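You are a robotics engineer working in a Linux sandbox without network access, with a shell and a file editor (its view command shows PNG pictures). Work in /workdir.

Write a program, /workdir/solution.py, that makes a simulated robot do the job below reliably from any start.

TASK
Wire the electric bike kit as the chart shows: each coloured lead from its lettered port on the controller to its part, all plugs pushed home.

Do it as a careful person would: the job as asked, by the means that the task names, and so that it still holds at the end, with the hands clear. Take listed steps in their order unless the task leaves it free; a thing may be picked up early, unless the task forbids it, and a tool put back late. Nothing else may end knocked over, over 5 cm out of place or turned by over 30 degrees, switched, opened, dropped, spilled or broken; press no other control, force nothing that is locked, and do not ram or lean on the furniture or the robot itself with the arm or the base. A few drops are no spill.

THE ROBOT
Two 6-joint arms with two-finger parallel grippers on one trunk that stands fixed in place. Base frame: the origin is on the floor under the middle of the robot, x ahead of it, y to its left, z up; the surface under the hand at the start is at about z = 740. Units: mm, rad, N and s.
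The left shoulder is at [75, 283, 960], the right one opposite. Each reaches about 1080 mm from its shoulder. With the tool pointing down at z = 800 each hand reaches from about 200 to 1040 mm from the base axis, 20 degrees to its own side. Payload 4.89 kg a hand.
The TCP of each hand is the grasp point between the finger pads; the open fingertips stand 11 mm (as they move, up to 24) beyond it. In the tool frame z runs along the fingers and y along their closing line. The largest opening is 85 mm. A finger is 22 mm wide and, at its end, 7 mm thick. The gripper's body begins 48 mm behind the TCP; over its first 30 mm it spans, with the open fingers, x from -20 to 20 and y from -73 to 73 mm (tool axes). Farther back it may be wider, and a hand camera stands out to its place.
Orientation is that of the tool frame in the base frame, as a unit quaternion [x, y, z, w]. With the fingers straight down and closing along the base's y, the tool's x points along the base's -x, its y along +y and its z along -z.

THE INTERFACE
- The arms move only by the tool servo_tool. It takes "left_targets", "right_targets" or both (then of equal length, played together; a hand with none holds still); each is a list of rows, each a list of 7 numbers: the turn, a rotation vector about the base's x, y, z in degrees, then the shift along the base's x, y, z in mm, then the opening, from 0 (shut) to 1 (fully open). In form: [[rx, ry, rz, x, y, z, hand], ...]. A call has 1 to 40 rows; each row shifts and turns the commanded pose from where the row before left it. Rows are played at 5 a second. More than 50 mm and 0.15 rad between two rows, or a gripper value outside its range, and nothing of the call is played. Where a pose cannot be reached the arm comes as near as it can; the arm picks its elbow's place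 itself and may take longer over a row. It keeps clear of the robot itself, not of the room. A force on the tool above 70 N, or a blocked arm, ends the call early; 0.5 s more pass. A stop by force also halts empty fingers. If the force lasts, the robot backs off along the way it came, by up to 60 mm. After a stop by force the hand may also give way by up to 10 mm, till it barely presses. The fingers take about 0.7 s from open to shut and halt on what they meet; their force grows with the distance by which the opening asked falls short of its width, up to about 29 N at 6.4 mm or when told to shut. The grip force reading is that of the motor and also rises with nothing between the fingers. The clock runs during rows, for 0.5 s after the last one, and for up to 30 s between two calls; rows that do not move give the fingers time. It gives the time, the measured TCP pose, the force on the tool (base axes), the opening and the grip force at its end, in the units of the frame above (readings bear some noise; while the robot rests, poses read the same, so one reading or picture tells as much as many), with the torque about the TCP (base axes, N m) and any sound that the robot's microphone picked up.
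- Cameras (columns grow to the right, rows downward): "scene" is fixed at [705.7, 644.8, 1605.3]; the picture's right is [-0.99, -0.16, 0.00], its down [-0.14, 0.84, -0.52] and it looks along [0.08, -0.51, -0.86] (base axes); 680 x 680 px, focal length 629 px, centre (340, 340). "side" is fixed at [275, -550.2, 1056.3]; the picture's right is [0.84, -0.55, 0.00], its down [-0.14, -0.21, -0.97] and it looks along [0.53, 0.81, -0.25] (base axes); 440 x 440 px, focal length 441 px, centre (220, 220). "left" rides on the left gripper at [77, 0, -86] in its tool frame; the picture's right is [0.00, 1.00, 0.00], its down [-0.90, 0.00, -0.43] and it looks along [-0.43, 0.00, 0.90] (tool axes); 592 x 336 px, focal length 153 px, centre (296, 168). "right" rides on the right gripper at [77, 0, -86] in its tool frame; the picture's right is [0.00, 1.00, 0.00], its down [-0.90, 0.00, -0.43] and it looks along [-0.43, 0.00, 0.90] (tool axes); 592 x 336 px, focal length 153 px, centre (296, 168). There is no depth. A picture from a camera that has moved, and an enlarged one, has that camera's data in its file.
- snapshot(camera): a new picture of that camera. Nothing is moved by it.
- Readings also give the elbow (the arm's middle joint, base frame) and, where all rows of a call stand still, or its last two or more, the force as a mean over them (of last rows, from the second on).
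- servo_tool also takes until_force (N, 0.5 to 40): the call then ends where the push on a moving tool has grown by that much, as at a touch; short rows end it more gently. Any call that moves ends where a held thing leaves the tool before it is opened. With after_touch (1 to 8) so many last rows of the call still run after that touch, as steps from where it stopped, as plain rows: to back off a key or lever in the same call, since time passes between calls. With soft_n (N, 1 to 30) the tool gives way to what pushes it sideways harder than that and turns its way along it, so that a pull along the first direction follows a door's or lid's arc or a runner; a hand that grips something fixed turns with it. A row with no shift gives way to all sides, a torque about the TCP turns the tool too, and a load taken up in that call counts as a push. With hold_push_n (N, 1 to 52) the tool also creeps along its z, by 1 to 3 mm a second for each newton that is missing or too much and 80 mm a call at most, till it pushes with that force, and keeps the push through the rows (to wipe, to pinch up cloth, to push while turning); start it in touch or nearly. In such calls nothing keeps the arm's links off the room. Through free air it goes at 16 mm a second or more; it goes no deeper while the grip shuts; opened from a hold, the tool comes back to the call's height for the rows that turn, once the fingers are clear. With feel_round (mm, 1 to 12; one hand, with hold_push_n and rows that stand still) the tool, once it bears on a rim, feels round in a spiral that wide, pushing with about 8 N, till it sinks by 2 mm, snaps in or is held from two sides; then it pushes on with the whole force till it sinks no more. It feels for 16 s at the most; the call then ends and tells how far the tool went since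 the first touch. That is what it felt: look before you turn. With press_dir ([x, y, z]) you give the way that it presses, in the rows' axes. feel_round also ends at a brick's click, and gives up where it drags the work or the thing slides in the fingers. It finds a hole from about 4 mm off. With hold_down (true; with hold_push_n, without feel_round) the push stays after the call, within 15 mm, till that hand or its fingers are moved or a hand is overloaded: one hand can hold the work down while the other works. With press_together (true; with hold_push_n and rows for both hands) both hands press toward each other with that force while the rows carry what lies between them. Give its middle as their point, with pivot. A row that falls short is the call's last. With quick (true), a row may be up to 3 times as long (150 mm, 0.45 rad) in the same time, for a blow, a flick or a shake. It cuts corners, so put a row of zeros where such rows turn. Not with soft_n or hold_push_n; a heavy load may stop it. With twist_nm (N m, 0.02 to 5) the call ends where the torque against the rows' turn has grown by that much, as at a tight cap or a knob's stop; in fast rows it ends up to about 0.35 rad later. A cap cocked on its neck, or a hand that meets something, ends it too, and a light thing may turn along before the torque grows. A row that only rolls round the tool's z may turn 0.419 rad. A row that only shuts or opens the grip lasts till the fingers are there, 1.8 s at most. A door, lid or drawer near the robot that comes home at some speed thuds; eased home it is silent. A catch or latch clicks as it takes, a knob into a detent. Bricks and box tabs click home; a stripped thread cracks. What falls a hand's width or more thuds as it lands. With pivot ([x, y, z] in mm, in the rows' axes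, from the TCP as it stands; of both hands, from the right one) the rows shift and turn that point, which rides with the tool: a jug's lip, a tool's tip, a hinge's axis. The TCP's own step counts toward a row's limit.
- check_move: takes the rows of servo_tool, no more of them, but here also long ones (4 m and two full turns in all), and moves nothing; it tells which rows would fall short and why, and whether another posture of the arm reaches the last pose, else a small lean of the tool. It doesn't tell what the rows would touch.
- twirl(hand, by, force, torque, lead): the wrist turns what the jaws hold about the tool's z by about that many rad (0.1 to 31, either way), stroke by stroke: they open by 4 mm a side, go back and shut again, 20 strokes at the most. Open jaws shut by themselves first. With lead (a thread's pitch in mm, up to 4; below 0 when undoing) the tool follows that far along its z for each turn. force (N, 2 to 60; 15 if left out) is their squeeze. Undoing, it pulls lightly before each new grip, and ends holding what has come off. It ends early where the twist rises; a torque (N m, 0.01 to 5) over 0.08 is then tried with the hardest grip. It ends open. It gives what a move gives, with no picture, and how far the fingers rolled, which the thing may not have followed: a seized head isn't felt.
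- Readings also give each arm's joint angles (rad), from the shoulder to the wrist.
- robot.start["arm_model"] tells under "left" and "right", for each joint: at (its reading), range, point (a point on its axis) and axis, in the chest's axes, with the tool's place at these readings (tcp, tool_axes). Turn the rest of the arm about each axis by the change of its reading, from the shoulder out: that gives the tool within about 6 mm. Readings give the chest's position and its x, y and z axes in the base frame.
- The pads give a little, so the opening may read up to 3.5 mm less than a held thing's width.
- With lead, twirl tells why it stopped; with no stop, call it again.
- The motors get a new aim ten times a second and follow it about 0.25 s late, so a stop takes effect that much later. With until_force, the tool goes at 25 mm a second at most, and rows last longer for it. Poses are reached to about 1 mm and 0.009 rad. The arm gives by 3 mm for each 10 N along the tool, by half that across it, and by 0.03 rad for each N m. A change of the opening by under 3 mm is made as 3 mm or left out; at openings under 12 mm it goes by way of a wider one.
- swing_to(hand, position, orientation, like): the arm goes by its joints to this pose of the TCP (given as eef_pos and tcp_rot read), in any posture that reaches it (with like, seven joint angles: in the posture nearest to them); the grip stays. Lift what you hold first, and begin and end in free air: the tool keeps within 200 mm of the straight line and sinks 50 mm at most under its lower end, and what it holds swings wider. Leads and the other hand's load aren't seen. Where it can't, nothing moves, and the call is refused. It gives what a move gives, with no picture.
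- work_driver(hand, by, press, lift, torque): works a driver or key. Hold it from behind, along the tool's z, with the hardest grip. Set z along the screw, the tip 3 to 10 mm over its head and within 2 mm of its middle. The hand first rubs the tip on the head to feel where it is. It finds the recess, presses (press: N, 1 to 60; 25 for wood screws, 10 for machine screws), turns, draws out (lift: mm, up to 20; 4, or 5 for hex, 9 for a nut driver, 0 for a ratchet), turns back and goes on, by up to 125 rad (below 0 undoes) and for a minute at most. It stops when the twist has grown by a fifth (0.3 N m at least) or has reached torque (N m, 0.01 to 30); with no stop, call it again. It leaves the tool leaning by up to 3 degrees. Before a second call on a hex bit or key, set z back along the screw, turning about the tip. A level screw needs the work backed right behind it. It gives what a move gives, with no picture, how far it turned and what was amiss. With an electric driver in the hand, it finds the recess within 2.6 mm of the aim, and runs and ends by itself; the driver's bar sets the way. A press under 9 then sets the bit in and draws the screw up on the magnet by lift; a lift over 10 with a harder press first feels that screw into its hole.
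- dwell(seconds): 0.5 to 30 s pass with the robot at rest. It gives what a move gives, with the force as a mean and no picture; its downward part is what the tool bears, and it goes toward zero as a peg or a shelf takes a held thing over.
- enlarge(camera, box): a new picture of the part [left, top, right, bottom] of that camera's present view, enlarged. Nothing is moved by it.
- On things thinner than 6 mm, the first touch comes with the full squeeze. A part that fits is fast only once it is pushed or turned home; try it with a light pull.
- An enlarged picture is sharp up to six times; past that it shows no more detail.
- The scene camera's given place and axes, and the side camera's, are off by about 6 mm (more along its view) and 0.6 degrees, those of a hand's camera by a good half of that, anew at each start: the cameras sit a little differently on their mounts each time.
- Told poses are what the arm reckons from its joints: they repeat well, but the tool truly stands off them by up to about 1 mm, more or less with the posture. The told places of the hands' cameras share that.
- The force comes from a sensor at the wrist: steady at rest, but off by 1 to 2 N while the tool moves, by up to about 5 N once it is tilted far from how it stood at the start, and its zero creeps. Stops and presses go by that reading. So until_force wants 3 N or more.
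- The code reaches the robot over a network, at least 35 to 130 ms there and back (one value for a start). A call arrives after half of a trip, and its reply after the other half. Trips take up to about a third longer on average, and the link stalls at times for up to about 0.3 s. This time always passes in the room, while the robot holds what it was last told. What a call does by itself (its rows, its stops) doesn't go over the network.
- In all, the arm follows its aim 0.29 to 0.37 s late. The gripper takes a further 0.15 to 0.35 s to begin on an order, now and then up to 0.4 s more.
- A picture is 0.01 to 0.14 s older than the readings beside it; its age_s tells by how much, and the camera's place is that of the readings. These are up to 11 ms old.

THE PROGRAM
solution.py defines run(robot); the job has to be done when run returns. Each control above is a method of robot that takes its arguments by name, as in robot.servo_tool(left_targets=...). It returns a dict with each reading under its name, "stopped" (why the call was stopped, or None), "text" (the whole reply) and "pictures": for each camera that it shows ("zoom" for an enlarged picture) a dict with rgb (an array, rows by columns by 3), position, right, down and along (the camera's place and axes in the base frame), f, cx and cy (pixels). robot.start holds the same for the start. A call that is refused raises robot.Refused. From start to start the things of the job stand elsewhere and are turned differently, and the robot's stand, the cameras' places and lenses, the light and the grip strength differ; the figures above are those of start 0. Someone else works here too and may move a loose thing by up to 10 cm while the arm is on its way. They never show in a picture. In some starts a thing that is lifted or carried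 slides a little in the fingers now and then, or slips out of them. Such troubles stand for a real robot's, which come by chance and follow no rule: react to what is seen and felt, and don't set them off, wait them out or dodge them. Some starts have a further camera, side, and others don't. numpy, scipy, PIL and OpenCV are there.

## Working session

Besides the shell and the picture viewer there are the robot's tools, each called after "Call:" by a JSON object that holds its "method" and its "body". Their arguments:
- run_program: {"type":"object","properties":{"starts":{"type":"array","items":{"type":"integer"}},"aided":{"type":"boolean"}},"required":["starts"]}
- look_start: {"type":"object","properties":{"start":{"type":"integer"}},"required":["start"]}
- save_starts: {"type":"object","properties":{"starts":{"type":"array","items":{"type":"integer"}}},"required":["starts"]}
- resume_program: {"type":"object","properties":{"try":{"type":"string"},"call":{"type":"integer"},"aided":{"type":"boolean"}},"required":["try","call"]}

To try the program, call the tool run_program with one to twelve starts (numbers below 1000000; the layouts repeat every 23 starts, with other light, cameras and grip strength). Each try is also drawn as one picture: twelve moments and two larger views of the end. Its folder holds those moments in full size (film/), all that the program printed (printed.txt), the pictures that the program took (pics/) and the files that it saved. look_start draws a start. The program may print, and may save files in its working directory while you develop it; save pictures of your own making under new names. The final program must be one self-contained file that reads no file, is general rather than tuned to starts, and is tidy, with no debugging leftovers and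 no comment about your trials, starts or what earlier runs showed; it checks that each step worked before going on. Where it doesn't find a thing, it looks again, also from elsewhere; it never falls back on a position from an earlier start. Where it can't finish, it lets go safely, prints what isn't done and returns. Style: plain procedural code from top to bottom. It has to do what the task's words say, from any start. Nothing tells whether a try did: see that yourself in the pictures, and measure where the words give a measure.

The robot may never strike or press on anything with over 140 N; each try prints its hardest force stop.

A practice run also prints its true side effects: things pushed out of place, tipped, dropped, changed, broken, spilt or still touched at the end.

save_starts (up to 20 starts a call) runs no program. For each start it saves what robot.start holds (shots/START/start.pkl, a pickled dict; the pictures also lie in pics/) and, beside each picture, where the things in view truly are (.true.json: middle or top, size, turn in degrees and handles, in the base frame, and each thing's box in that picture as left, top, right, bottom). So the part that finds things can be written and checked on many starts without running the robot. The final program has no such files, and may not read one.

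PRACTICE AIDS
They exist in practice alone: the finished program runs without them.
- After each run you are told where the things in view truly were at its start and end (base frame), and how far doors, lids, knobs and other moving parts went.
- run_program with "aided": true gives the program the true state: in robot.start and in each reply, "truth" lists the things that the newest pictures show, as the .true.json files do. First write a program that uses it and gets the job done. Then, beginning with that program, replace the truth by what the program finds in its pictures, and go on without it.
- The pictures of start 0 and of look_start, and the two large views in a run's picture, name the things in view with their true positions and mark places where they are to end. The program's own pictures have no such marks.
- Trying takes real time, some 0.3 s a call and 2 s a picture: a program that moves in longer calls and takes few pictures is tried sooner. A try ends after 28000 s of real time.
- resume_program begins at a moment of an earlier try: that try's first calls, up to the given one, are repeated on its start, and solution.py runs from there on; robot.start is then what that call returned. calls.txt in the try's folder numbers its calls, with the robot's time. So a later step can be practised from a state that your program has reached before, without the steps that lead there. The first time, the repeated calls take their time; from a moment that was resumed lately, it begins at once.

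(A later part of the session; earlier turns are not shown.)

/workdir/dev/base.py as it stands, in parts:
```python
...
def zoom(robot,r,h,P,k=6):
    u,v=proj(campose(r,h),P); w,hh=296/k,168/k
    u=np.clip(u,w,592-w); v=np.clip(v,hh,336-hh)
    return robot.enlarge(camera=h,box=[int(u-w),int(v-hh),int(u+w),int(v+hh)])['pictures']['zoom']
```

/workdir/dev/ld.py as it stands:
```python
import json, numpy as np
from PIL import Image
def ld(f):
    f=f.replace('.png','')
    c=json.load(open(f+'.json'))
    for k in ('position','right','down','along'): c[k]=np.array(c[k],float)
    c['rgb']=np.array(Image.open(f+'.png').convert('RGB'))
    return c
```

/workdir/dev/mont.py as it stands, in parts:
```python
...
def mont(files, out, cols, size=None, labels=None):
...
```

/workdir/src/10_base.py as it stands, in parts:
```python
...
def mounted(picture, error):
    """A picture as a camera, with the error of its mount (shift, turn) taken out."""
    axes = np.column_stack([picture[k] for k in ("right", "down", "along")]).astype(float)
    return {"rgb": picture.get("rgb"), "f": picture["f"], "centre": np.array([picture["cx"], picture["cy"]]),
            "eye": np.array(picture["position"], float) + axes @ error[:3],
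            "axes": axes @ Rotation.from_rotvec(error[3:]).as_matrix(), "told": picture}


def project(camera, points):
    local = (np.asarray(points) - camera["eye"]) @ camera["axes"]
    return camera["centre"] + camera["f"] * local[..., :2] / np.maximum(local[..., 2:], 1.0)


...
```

Call:
{"method": "run_program", "body": {"starts": [0,1,2,3,4,5,6,7,8,9,10,11]}}

```text
start 0: the program ran to its end; ended at 50 s after 40 calls; force stops 0; side effects: none; picture: runs/010_start0/film.png
truly, at the start (base frame, mm): green lead middle [743.0, 218.0, 747.0]; green plug middle [731.0, 427.0, 746.0], turned -177.0 degrees; green plug middle [765.0, 9.0, 746.0], turned -174.0 degrees; yellow lead middle [665.0, 49.0, 742.0]; yellow plug middle [648.0, 258.0, 746.0], turned 5.0 degrees; yellow plug middle [682.0, -160.0, 746.0], turned 5.0 degrees; red lead middle [764.0, 122.0, 744.0]; red plug middle [759.0, 328.0, 746.0], turned 13.0 degrees; red plug middle [730.0, -84.0, 746.0], turned -7.0 degrees; blue lead middle [763.0, 106.0, 742.0]; blue plug middle [700.0, 305.0, 746.0], turned 17.0 degrees; blue plug middle [808.0, -98.0, 746.0], turned 12.0 degrees
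truly, at the end (base frame, mm): green lead middle [743.0, 218.0, 747.0]; green plug middle [731.0, 427.0, 746.0], turned -177.0 degrees; green plug middle [765.0, 9.0, 746.0], turned -174.0 degrees; yellow lead middle [665.0, 49.0, 742.0]; yellow plug middle [648.0, 258.0, 746.0], turned 5.0 degrees; yellow plug middle [682.0, -160.0, 746.0], turned 5.0 degrees; red lead middle [764.0, 122.0, 744.0]; red plug middle [759.0, 328.0, 746.0], turned 13.0 degrees; red plug middle [730.0, -84.0, 746.0], turned -7.0 degrees; blue lead middle [763.0, 106.0, 742.0]; blue plug middle [700.0, 305.0, 746.0], turned 17.0 degrees; blue plug middle [808.0, -98.0, 746.0], turned 12.0 degrees
DBG calib 62 [-1.2748, -1.0985, 1.6919, -0.0071, -0.0008, 0.0076, 0.0005, -4.8129, -2.3605, 2.9576, -0.0031, -0.0058, -0.0015, 0.0008] 0.173
DBG calib 63 [-1.3747, -1.1426, 1.5485, -0.0073, -0.0004, 0.0076, -0.0011, -4.8524, -2.3477, 2.9178, -0.003, -0.0056, -0.0015, -0.0009] 0.17
DBG sockets [[845.8, 360.0, 776.0], [845.9, 263.0, 776.0], [846.6, 159.3, 775.7], [846.6, 123.3, 775.7], [846.6, 87.3, 775.7], [846.6, 51.3, 775.8], [846.8, -49.6, 775.6], [846.7, -154.6, 775.9]]

start 1: the program ran to its end; ended at 55 s after 40 calls; force stops 0; side effects: none; picture: runs/010_start1/film.png
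truly, at the start (base frame, mm): green lead middle [801.0, 31.0, 742.0]; green plug middle [808.0, 240.0, 746.0], turned -2.0 degrees; green plug middle [793.0, -179.0, 746.0], turned -2.0 degrees; yellow lead middle [684.0, -133.0, 742.0]; yellow plug middle [666.0, 76.0, 746.0], turned 5.0 degrees; yellow plug middle [706.0, -342.0, 746.0], turned 5.0 degrees; red lead middle [761.0, -58.0, 742.0]; red plug middle [789.0, 150.0, 746.0], turned -8.0 degrees; red plug middle [733.0, -266.0, 746.0], turned -8.0 degrees; blue lead middle [713.0, 37.0, 743.0]; blue plug middle [728.0, 244.0, 746.0], turned -6.0 degrees; blue plug middle [742.0, -167.0, 750.0], turned 22.0 degrees
truly, at the end (base frame, mm): green lead middle [801.0, 31.0, 742.0]; green plug middle [808.0, 240.0, 746.0], turned -2.0 degrees; green plug middle [793.0, -179.0, 746.0], turned -2.0 degrees; yellow lead middle [684.0, -133.0, 742.0]; yellow plug middle [666.0, 76.0, 746.0], turned 5.0 degrees; yellow plug middle [706.0, -342.0, 746.0], turned 5.0 degrees; red lead middle [761.0, -58.0, 742.0]; red plug middle [789.0, 150.0, 746.0], turned -8.0 degrees; red plug middle [733.0, -266.0, 746.0], turned -8.0 degrees; blue lead middle [713.0, 37.0, 743.0]; blue plug middle [728.0, 244.0, 746.0], turned -6.0 degrees; blue plug middle [742.0, -167.0, 750.0], turned 22.0 degrees
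DBG calib 65 [0.8846, -0.6209, -0.6884, -0.0019, -0.0, -0.0005, -0.0014, -2.5757, 3.0544, 6.4386, 0.0054, 0.0047, -0.0025, -0.0045] 0.16
DBG calib 67 [0.6828, -0.7188, -0.8731, -0.0023, 0.001, -0.0003, 0.0007, -2.631, 3.082, 6.5068, 0.0057, 0.0051, -0.0023, -0.0048] 0.132
DBG sockets [[847.4, 209.6, 775.3], [847.6, 112.6, 775.5], [847.8, 8.6, 775.5], [847.8, -27.4, 775.6], [847.7, -63.3, 775.7], [847.8, -99.2, 775.7], [847.7, -199.8, 775.7], [847.7, -304.3, 775.7]]

start 2: the program ran to its end; ended at 52 s after 40 calls; force stops 0; side effects: none; picture: runs/010_start2/film.png
truly, at the start (base frame, mm): green lead middle [773.0, 67.0, 743.0]; green plug middle [766.0, 276.0, 746.0], turned -4.0 degrees; green plug middle [813.0, -137.0, 746.0], turned 19.0 degrees; yellow lead middle [642.0, 90.0, 742.0]; yellow plug middle [665.0, 299.0, 746.0], turned -6.0 degrees; yellow plug middle [620.0, -118.0, 746.0], turned -6.0 degrees; red lead middle [800.0, -42.0, 742.0]; red plug middle [805.0, 168.0, 746.0], turned -3.0 degrees; red plug middle [791.0, -251.0, 746.0], turned -1.0 degrees; blue lead middle [732.0, -42.0, 742.0]; blue plug middle [711.0, 167.0, 746.0], turned 6.0 degrees; blue plug middle [752.0, -251.0, 746.0], turned 6.0 degrees
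truly, at the end (base frame, mm): green lead middle [773.0, 67.0, 743.0]; green plug middle [766.0, 276.0, 746.0], turned -4.0 degrees; green plug middle [813.0, -137.0, 746.0], turned 19.0 degrees; yellow lead middle [642.0, 90.0, 742.0]; yellow plug middle [665.0, 299.0, 746.0], turned -6.0 degrees; yellow plug middle [620.0, -118.0, 746.0], turned -6.0 degrees; red lead middle [800.0, -42.0, 742.0]; red plug middle [805.0, 168.0, 746.0], turned -3.0 degrees; red plug middle [791.0, -251.0, 746.0], turned -1.0 degrees; blue lead middle [732.0, -42.0, 742.0]; blue plug middle [711.0, 167.0, 746.0], turned 6.0 degrees; blue plug middle [752.0, -251.0, 746.0], turned 6.0 degrees
DBG calib 49 [-2.4521, -0.4347, -3.6426, -0.0028, -0.0018, 0.0044, -0.0108, 2.1436, 2.8649, 8.2008, -0.0024, -0.0001, -0.0019, 0.0014] 0.233
DBG calib 62 [-2.8258, -0.8531, -4.1816, -0.0037, 0.0003, 0.0052, -0.004, 2.3168, 2.7215, 8.245, -0.0018, -0.0007, -0.0014, 0.0005] 0.11
DBG sockets [[847.9, 260.1, 774.9], [847.2, 162.8, 775.1], [846.7, 59.1, 775.3], [846.7, 23.1, 775.3], [846.6, -12.9, 775.3], [846.7, -48.8, 775.3], [847.3, -150.0, 774.9], [846.9, -255.0, 775.0]]

start 3: the program ran to its end; ended at 51 s after 40 calls; force stops 0; side effects: none; picture: runs/010_start3/film.png
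truly, at the start (base frame, mm): green lead middle [787.0, 198.0, 742.0]; green plug middle [786.0, 407.0, 746.0], turned 0.0 degrees; green plug middle [787.0, -12.0, 746.0], turned 0.0 degrees; yellow lead middle [687.0, -7.0, 742.0]; yellow plug middle [695.0, 202.0, 746.0], turned -2.0 degrees; yellow plug middle [679.0, -217.0, 746.0], turned -2.0 degrees; red lead middle [859.0, 183.0, 742.0]; red plug middle [866.0, 392.0, 746.0], turned -5.0 degrees; red plug middle [821.0, -19.0, 746.0], turned -23.0 degrees; blue lead middle [844.0, 15.0, 748.0]; blue plug middle [860.0, 223.0, 750.0], turned 172.0 degrees; blue plug middle [830.0, -194.0, 746.0], turned 176.0 degrees
truly, at the end (base frame, mm): green lead middle [787.0, 198.0, 742.0]; green plug middle [786.0, 407.0, 746.0], turned 0.0 degrees; green plug middle [787.0, -12.0, 746.0], turned 0.0 degrees; yellow lead middle [687.0, -7.0, 742.0]; yellow plug middle [695.0, 202.0, 746.0], turned -2.0 degrees; yellow plug middle [679.0, -217.0, 746.0], turned -2.0 degrees; red lead middle [859.0, 183.0, 742.0]; red plug middle [866.0, 392.0, 746.0], turned -5.0 degrees; red plug middle [821.0, -19.0, 746.0], turned -23.0 degrees; blue lead middle [844.0, 15.0, 748.0]; blue plug middle [860.0, 223.0, 750.0], turned 172.0 degrees; blue plug middle [830.0, -194.0, 746.0], turned 176.0 degrees
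DBG calib 69 [0.8642, 0.5012, 0.4512, -0.0, -0.0006, -0.005, -0.0001, 1.6897, -1.3022, -1.8061, 0.0069, 0.0027, 0.0012, -0.0017] 0.208
DBG calib 70 [0.9299, 0.5637, 0.7224, 0.0, -0.0011, -0.0051, -0.0018, 1.7567, -1.3499, -1.9603, 0.0065, 0.0021, 0.0009, 0.0025] 0.193
DBG sockets [[897.8, 359.6, 775.9], [898.3, 263.3, 775.7], [898.8, 159.6, 775.8], [898.7, 123.7, 775.8], [898.8, 87.7, 775.7], [898.9, 51.7, 775.6], [899.0, -49.3, 775.3], [899.2, -154.5, 775.0]]

start 4: the program ran to its end; ended at 53 s after 40 calls; force stops 0; side effects: none; picture: runs/010_start4/film.png
truly, at the start (base frame, mm): green lead middle [769.0, 107.0, 742.0]; green plug middle [787.0, 316.0, 746.0], turned -5.0 degrees; green plug middle [750.0, -102.0, 746.0], turned -5.0 degrees; yellow lead middle [655.0, 151.0, 742.0]; yellow plug middle [669.0, 360.0, 746.0], turned -4.0 degrees; yellow plug middle [641.0, -59.0, 746.0], turned -4.0 degrees; red lead middle [821.0, 75.0, 742.0]; red plug middle [830.0, 284.0, 746.0], turned -2.0 degrees; red plug middle [812.0, -135.0, 746.0], turned -2.0 degrees; blue lead middle [665.0, -6.0, 742.0]; blue plug middle [687.0, 203.0, 746.0], turned -6.0 degrees; blue plug middle [641.0, -214.0, 746.0], turned -6.0 degrees
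truly, at the end (base frame, mm): green lead middle [769.0, 107.0, 742.0]; green plug middle [787.0, 316.0, 746.0], turned -5.0 degrees; green plug middle [750.0, -102.0, 746.0], turned -5.0 degrees; yellow lead middle [655.0, 151.0, 742.0]; yellow plug middle [669.0, 360.0, 746.0], turned -4.0 degrees; yellow plug middle [641.0, -59.0, 746.0], turned -4.0 degrees; red lead middle [821.0, 75.0, 742.0]; red plug middle [830.0, 284.0, 746.0], turned -2.0 degrees; red plug middle [812.0, -135.0, 746.0], turned -2.0 degrees; blue lead middle [665.0, -6.0, 742.0]; blue plug middle [687.0, 203.0, 746.0], turned -6.0 degrees; blue plug middle [641.0, -214.0, 746.0], turned -6.0 degrees; wiring chart middle [1097.0, 48.0, 873.0], turned -105.0 degrees
DBG calib 69 [0.934, 0.8338, -0.0709, 0.0044, 0.0009, 0.0051, -0.0023, 3.1224, 2.178, 2.38, -0.0004, 0.002, 0.0044, 0.0009] 0.126
DBG calib 70 [0.8492, 0.8235, -0.145, 0.0043, 0.0014, 0.0053, 0.0005, 3.0232, 2.198, 2.5639, -0.0002, 0.0025, 0.0046, -0.0008] 0.118
DBG sockets [[848.1, 311.6, 775.7], [848.3, 214.4, 775.4], [848.1, 110.2, 775.4], [848.0, 74.2, 775.4], [848.0, 38.2, 775.4], [847.9, 2.2, 775.4], [847.8, -98.7, 775.3], [848.2, -203.6, 775.1]]

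start 5: the program ran to its end; ended at 53 s after 40 calls; force stops 0; side effects: none; picture: runs/010_start5/film.png
truly, at the start (base frame, mm): green lead middle [724.0, 111.0, 742.0]; green plug middle [707.0, 320.0, 746.0], turned 5.0 degrees; green plug middle [741.0, -99.0, 746.0], turned 5.0 degrees; yellow lead middle [756.0, -126.0, 744.0]; yellow plug middle [819.0, 72.0, 746.0], turned -13.0 degrees; yellow plug middle [707.0, -327.0, 746.0], turned -2.0 degrees; red lead middle [777.0, 97.0, 744.0]; red plug middle [770.0, 305.0, 746.0], turned 1.0 degrees; red plug middle [838.0, -98.0, 746.0], turned 33.0 degrees; blue lead middle [780.0, -44.0, 742.0]; blue plug middle [802.0, 164.0, 746.0], turned -6.0 degrees; blue plug middle [757.0, -252.0, 746.0], turned -12.0 degrees
truly, at the end (base frame, mm): green lead middle [724.0, 111.0, 742.0]; green plug middle [707.0, 320.0, 746.0], turned 5.0 degrees; green plug middle [741.0, -99.0, 746.0], turned 5.0 degrees; yellow lead middle [756.0, -126.0, 744.0]; yellow plug middle [819.0, 72.0, 746.0], turned -13.0 degrees; yellow plug middle [707.0, -327.0, 746.0], turned -2.0 degrees; red lead middle [777.0, 97.0, 744.0]; red plug middle [770.0, 305.0, 746.0], turned 1.0 degrees; red plug middle [838.0, -98.0, 746.0], turned 33.0 degrees; blue lead middle [780.0, -44.0, 742.0]; blue plug middle [802.0, 164.0, 746.0], turned -6.0 degrees; blue plug middle [757.0, -252.0, 746.0], turned -12.0 degrees
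DBG calib 65 [0.9078, 1.4235, -2.1738, 0.003, 0.0142, -0.0004, 0.0008, 4.5702, 1.9431, -5.1812, 0.0008, 0.0079, 0.0002, 0.001] 0.139
DBG calib 64 [1.0978, 1.6016, -1.9254, 0.0037, 0.0131, -0.0009, -0.0007, 4.5374, 1.8758, -5.1707, 0.0003, 0.0076, -0.0002, 0.0028] 0.106
DBG sockets [[848.8, 259.7, 775.2], [848.2, 162.8, 775.6], [848.5, 58.7, 775.5], [848.4, 22.7, 775.5], [848.5, -13.3, 775.5], [848.5, -49.3, 775.4], [847.8, -150.5, 775.5], [848.6, -255.7, 774.8]]

start 6: the program ran to its end; ended at 50 s after 40 calls; force stops 0; side effects: none; picture: runs/010_start6/film.png
truly, at the start (base frame, mm): green lead middle [733.0, 123.0, 742.0]; green plug middle [715.0, 332.0, 746.0], turned 5.0 degrees; green plug middle [751.0, -86.0, 746.0], turned 5.0 degrees; yellow lead middle [654.0, -125.0, 742.0]; yellow plug middle [632.0, 84.0, 746.0], turned 6.0 degrees; yellow plug middle [677.0, -333.0, 746.0], turned 6.0 degrees; red lead middle [800.0, -61.0, 742.0]; red plug middle [785.0, 148.0, 746.0], turned 4.0 degrees; red plug middle [815.0, -271.0, 746.0], turned 4.0 degrees; blue lead middle [703.0, -44.0, 742.0]; blue plug middle [674.0, 164.0, 746.0], turned 8.0 degrees; blue plug middle [732.0, -251.0, 746.0], turned 8.0 degrees
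truly, at the end (base frame, mm): green lead middle [733.0, 123.0, 742.0]; green plug middle [715.0, 332.0, 746.0], turned 5.0 degrees; green plug middle [751.0, -86.0, 746.0], turned 5.0 degrees; yellow lead middle [654.0, -125.0, 742.0]; yellow plug middle [632.0, 84.0, 746.0], turned 6.0 degrees; yellow plug middle [677.0, -333.0, 746.0], turned 6.0 degrees; red lead middle [800.0, -61.0, 742.0]; red plug middle [785.0, 148.0, 746.0], turned 4.0 degrees; red plug middle [815.0, -271.0, 746.0], turned 4.0 degrees; blue lead middle [703.0, -44.0, 742.0]; blue plug middle [674.0, 164.0, 746.0], turned 8.0 degrees; blue plug middle [732.0, -251.0, 746.0], turned 8.0 degrees
DBG calib 64 [-0.7883, 1.0109, -0.0798, 0.0019, 0.0023, 0.0004, -0.0013, 1.7338, -3.619, 0.7484, -0.0003, -0.0003, -0.002, -0.0002] 0.081
DBG calib 65 [-0.7641, 1.0375, -0.0521, 0.0019, 0.0022, 0.0003, -0.0012, 1.7023, -3.5908, 0.7579, -0.0003, -0.0002, -0.002, -0.0003] 0.081
DBG sockets [[846.9, 259.8, 776.4], [847.7, 163.1, 775.9], [847.5, 59.2, 775.8], [847.5, 23.2, 775.7], [847.5, -12.8, 775.7], [847.5, -48.8, 775.6], [847.6, -149.9, 775.5], [846.8, -254.8, 775.9]]

start 7: the program ran to its end; ended at 51 s after 40 calls; force stops 0; side effects: none; picture: runs/010_start7/film.png
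truly, at the start (base frame, mm): green lead middle [767.0, 210.0, 744.0]; green plug middle [738.0, 418.0, 746.0], turned 9.0 degrees; green plug middle [801.0, 4.0, 746.0], turned 6.0 degrees; yellow lead middle [630.0, 69.0, 742.0]; yellow plug middle [629.0, 279.0, 746.0], turned 0.0 degrees; yellow plug middle [630.0, -141.0, 746.0], turned 0.0 degrees; red lead middle [825.0, -47.0, 742.0]; red plug middle [806.0, 162.0, 746.0], turned 6.0 degrees; red plug middle [845.0, -256.0, 746.0], turned 5.0 degrees; blue lead middle [769.0, 90.0, 742.0]; blue plug middle [808.0, 295.0, 746.0], turned -6.0 degrees; blue plug middle [742.0, -116.0, 746.0], turned 2.0 degrees
truly, at the end (base frame, mm): green lead middle [767.0, 210.0, 744.0]; green plug middle [738.0, 418.0, 746.0], turned 9.0 degrees; green plug middle [801.0, 4.0, 746.0], turned 6.0 degrees; yellow lead middle [630.0, 69.0, 742.0]; yellow plug middle [629.0, 279.0, 746.0], turned 0.0 degrees; yellow plug middle [630.0, -141.0, 746.0], turned 0.0 degrees; red lead middle [825.0, -47.0, 742.0]; red plug middle [806.0, 162.0, 746.0], turned 6.0 degrees; red plug middle [845.0, -256.0, 746.0], turned 5.0 degrees; blue lead middle [769.0, 90.0, 742.0]; blue plug middle [808.0, 295.0, 746.0], turned -6.0 degrees; blue plug middle [742.0, -116.0, 746.0], turned 2.0 degrees
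DBG calib 55 [0.7733, 1.0123, -0.533, -0.006, 0.0002, 0.0016, -0.0003, -1.4635, -1.0781, -2.8324, -0.0005, 0.0037, 0.0023, -0.0022] 0.187
DBG calib 56 [0.6667, 1.0228, -0.6341, -0.0054, 0.0002, 0.0011, -0.002, -1.2792, -1.2878, -3.0754, -0.0011, 0.0025, 0.0019, 0.0004] 0.167
DBG sockets [[847.1, 359.8, 775.9], [847.1, 263.0, 775.6], [846.7, 159.1, 775.5], [846.9, 123.1, 775.2], [846.9, 87.1, 775.2], [846.9, 51.0, 775.1], [846.8, -49.9, 775.1], [847.9, -155.0, 774.9]]

start 8: the program ran to its end; ended at 51 s after 40 calls; force stops 0; side effects: none; picture: runs/010_start8/film.png
truly, at the start (base frame, mm): green lead middle [766.0, 97.0, 742.0]; green plug middle [802.0, 304.0, 746.0], turned -10.0 degrees; green plug middle [730.0, -109.0, 746.0], turned -10.0 degrees; yellow lead middle [712.0, -119.0, 742.0]; yellow plug middle [653.0, 80.0, 746.0], turned 12.0 degrees; yellow plug middle [767.0, -320.0, 746.0], turned 17.0 degrees; red lead middle [781.0, 8.0, 742.0]; red plug middle [813.0, 215.0, 746.0], turned -9.0 degrees; red plug middle [749.0, -199.0, 746.0], turned -9.0 degrees; blue lead middle [688.0, 55.0, 745.0]; blue plug middle [688.0, 264.0, 746.0], turned 0.0 degrees; blue plug middle [689.0, -155.0, 746.0], turned 3.0 degrees
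truly, at the end (base frame, mm): green lead middle [766.0, 97.0, 742.0]; green plug middle [802.0, 304.0, 746.0], turned -10.0 degrees; green plug middle [730.0, -109.0, 746.0], turned -10.0 degrees; yellow lead middle [712.0, -119.0, 742.0]; yellow plug middle [653.0, 80.0, 746.0], turned 12.0 degrees; yellow plug middle [767.0, -320.0, 746.0], turned 17.0 degrees; red lead middle [781.0, 8.0, 742.0]; red plug middle [813.0, 215.0, 746.0], turned -9.0 degrees; red plug middle [749.0, -199.0, 746.0], turned -9.0 degrees; blue lead middle [688.0, 55.0, 745.0]; blue plug middle [688.0, 264.0, 746.0], turned 0.0 degrees; blue plug middle [689.0, -155.0, 746.0], turned 3.0 degrees
DBG calib 62 [0.788, -0.3466, -3.2238, 0.0023, -0.0039, -0.0005, -0.0003, 0.031, 0.2507, -5.7895, -0.0042, -0.0014, 0.0148, 0.0002] 0.114
DBG calib 62 [0.8161, -0.3443, -3.1913, 0.0023, -0.004, -0.0005, -0.0, -0.0266, 0.2701, -5.7715, -0.004, -0.0013, 0.0149, -0.0006] 0.109
DBG sockets [[848.3, 260.3, 775.9], [848.1, 163.4, 776.1], [848.3, 59.5, 776.1], [848.4, 23.4, 776.0], [848.4, -12.6, 776.0], [848.5, -48.6, 776.0], [848.7, -149.6, 775.9], [849.0, -254.8, 775.7]]

start 9: the program ran to its end; ended at 54 s after 40 calls; force stops 0; side effects: none; picture: runs/010_start9/film.png
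truly, at the start (base frame, mm): green lead middle [876.0, -130.0, 742.0]; green plug middle [876.0, 80.0, 746.0], turned 0.0 degrees; green plug middle [875.0, -340.0, 746.0], turned 0.0 degrees; yellow lead middle [681.0, -33.0, 742.0]; yellow plug middle [666.0, 176.0, 746.0], turned 4.0 degrees; yellow plug middle [695.0, -242.0, 746.0], turned 4.0 degrees; red lead middle [831.0, -37.0, 742.0]; red plug middle [836.0, 172.0, 746.0], turned -1.0 degrees; red plug middle [826.0, -247.0, 746.0], turned -1.0 degrees; blue lead middle [745.0, -74.0, 742.0]; blue plug middle [757.0, 135.0, 746.0], turned -3.0 degrees; blue plug middle [732.0, -283.0, 746.0], turned -3.0 degrees
truly, at the end (base frame, mm): green lead middle [876.0, -130.0, 742.0]; green plug middle [876.0, 80.0, 746.0], turned 0.0 degrees; green plug middle [875.0, -340.0, 746.0], turned 0.0 degrees; yellow lead middle [681.0, -33.0, 742.0]; yellow plug middle [666.0, 176.0, 746.0], turned 4.0 degrees; yellow plug middle [695.0, -242.0, 746.0], turned 4.0 degrees; red lead middle [831.0, -37.0, 742.0]; red plug middle [836.0, 172.0, 746.0], turned -1.0 degrees; red plug middle [826.0, -247.0, 746.0], turned -1.0 degrees; blue lead middle [745.0, -74.0, 742.0]; blue plug middle [757.0, 135.0, 746.0], turned -3.0 degrees; blue plug middle [732.0, -283.0, 746.0], turned -3.0 degrees
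DBG calib 58 [-1.1745, 1.5401, 3.4287, -0.0021, 0.0024, -0.0044, 0.0018, 3.953, -3.0888, -1.0567, -0.0029, 0.0051, -0.0105, -0.0042] 0.188
DBG calib 61 [-0.7989, 1.7253, 3.8779, -0.0012, 0.0008, -0.005, -0.0028, 3.9026, -3.1371, -1.243, -0.0033, 0.0047, -0.0112, -0.0013] 0.143
DBG sockets [[897.8, 160.1, 774.9], [898.1, 63.3, 775.0], [898.1, -40.8, 775.3], [898.1, -76.7, 775.3], [898.4, -112.6, 775.2], [898.6, -148.6, 775.2], [898.6, -249.7, 775.3], [899.5, -355.3, 775.1]]

start 10: the program ran to its end; ended at 50 s after 40 calls; force stops 0; side effects: none; picture: runs/010_start10/film.png
truly, at the start (base frame, mm): green lead middle [722.0, -82.0, 742.0]; green plug middle [725.0, 127.0, 746.0], turned -1.0 degrees; green plug middle [719.0, -292.0, 746.0], turned -1.0 degrees; yellow lead middle [636.0, -106.0, 742.0]; yellow plug middle [652.0, 104.0, 746.0], turned -4.0 degrees; yellow plug middle [620.0, -315.0, 746.0], turned -4.0 degrees; red lead middle [767.0, 41.0, 745.0]; red plug middle [766.0, 247.0, 746.0], turned -15.0 degrees; red plug middle [792.0, -166.0, 746.0], turned 1.0 degrees; blue lead middle [794.0, 148.0, 742.0]; blue plug middle [818.0, 357.0, 746.0], turned -8.0 degrees; blue plug middle [762.0, -59.0, 746.0], turned -9.0 degrees
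truly, at the end (base frame, mm): green lead middle [722.0, -82.0, 742.0]; green plug middle [725.0, 127.0, 746.0], turned -1.0 degrees; green plug middle [719.0, -292.0, 746.0], turned -1.0 degrees; yellow lead middle [636.0, -106.0, 742.0]; yellow plug middle [652.0, 104.0, 746.0], turned -4.0 degrees; yellow plug middle [620.0, -315.0, 746.0], turned -4.0 degrees; red lead middle [767.0, 41.0, 745.0]; red plug middle [766.0, 247.0, 746.0], turned -15.0 degrees; red plug middle [792.0, -166.0, 746.0], turned 1.0 degrees; blue lead middle [794.0, 148.0, 742.0]; blue plug middle [818.0, 357.0, 746.0], turned -8.0 degrees; blue plug middle [762.0, -59.0, 746.0], turned -9.0 degrees
DBG calib 59 [0.0356, -3.801, 3.0867, 0.0047, 0.0026, -0.0033, -0.0002, 0.8008, -4.5255, -2.4003, -0.012, -0.0048, 0.0035, 0.0014] 0.111
DBG calib 61 [0.2588, -3.6972, 3.2712, 0.0048, 0.0016, -0.0034, -0.0007, 0.7395, -4.4738, -2.3516, -0.0122, -0.0046, 0.0035, -0.0017] 0.11
DBG sockets [[847.3, 259.7, 775.6], [847.0, 162.7, 775.6], [846.9, 58.7, 775.7], [847.0, 22.7, 775.6], [846.9, -13.3, 775.7], [847.0, -49.2, 775.6], [846.3, -150.2, 775.9], [847.1, -255.2, 775.6]]

start 11: the program ran to its end; ended at 51 s after 40 calls; force stops 0; side effects: none; picture: runs/010_start11/film.png
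truly, at the start (base frame, mm): green lead middle [716.0, 104.0, 742.0]; green plug middle [692.0, 312.0, 746.0], turned 7.0 degrees; green plug middle [741.0, -105.0, 746.0], turned 7.0 degrees; yellow lead middle [707.0, -41.0, 742.0]; yellow plug middle [670.0, 166.0, 746.0], turned 10.0 degrees; yellow plug middle [745.0, -247.0, 746.0], turned 10.0 degrees; red lead middle [812.0, -90.0, 742.0]; red plug middle [798.0, 119.0, 746.0], turned -2.0 degrees; red plug middle [820.0, -299.0, 746.0], turned -2.0 degrees; blue lead middle [800.0, 4.0, 744.0]; blue plug middle [816.0, 210.0, 746.0], turned 8.0 degrees; blue plug middle [788.0, -201.0, 746.0], turned 11.0 degrees
truly, at the end (base frame, mm): green lead middle [716.0, 104.0, 742.0]; green plug middle [692.0, 312.0, 746.0], turned 7.0 degrees; green plug middle [741.0, -105.0, 746.0], turned 7.0 degrees; yellow lead middle [707.0, -41.0, 742.0]; yellow plug middle [670.0, 166.0, 746.0], turned 10.0 degrees; yellow plug middle [745.0, -247.0, 746.0], turned 10.0 degrees; red lead middle [812.0, -90.0, 742.0]; red plug middle [798.0, 119.0, 746.0], turned -2.0 degrees; red plug middle [820.0, -299.0, 746.0], turned -2.0 degrees; blue lead middle [800.0, 4.0, 744.0]; blue plug middle [816.0, 210.0, 746.0], turned 8.0 degrees; blue plug middle [788.0, -201.0, 746.0], turned 11.0 degrees
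DBG calib 57 [-1.7846, 2.0353, -7.5042, 0.0012, -0.013, -0.0019, -0.0081, -3.0329, 2.4967, -0.2861, -0.0039, 0.0013, 0.0034, 0.003] 0.179
DBG calib 58 [-2.3193, 1.8056, -7.929, 0.0005, -0.0107, -0.0012, 0.0006, -3.1842, 2.5289, -0.1224, -0.0033, 0.0022, 0.0038, -0.0011] 0.132
DBG sockets [[849.0, 260.5, 774.6], [848.1, 163.4, 775.1], [848.5, 59.4, 774.9], [848.5, 23.4, 774.9], [848.5, -12.6, 774.9], [848.4, -48.6, 774.9], [848.2, -149.6, 775.0], [848.0, -254.5, 775.0]]
```

```bash
cd /workdir; cat > dev/lib.py <<'E'
import sys,glob,json,re,time; sys.path.insert(0,'/workdir/dev')
from ld import *; from mont import *
exec(''.join(open(f).read() for f in sorted(glob.glob('/workdir/src/*.py'))))
np.set_printoptions(suppress=True,precision=1,linewidth=220)
def runinfo(d):
    L=open(d+'/printed.txt').read().split('\n')
    x=np.array(eval(re.search(r'\[.*?\]',[l for l in L if l.startswith('DBG calib')][-1]).group(0)))
    so=np.array(eval([l for l in L if l.startswith('DBG sockets')][-1][12:]))
    return {'left':x[:6],'right':x[7:13]},so
def topmap(cam,z,x0=560,x1=960,y0=-480,y1=520,k=1):
    X,Y=np.meshgrid(np.arange(x1,x0,-1/k),np.arange(y1,y0,-1/k),indexing='ij')
    uv=project(cam,np.stack([X,Y,0*X+z],-1)).astype(np.float32)-.5
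    return cv2.remap(cam['rgb'],uv[...,0],uv[...,1],cv2.INTER_LINEAR)
E
python3 - <<'E'
exec(open('dev/lib.py').read())
ims=[];ch=[]
for s in range(12):
    d=f'runs/010_start{s}'; M,so=runinfo(d); fs=sorted(glob.glob(d+'/pics/*zoom.png'))[-6:]
    a=topmap(mounted(ld(fs[2]),M['left']),746); b=topmap(mounted(ld(fs[3]),M['right']),746)
    m=int(520-so[:,1].mean()); a[:,m:]=b[:,m:]; ims.append(Image.fromarray(a)); ch.append(Image.open(fs[-1]).rotate(180))
mont(ims,'v/a.png',3,660,list(range(12))); mont(ch[:6],'v/b.png',3)
E
```

```text
(no output)
```

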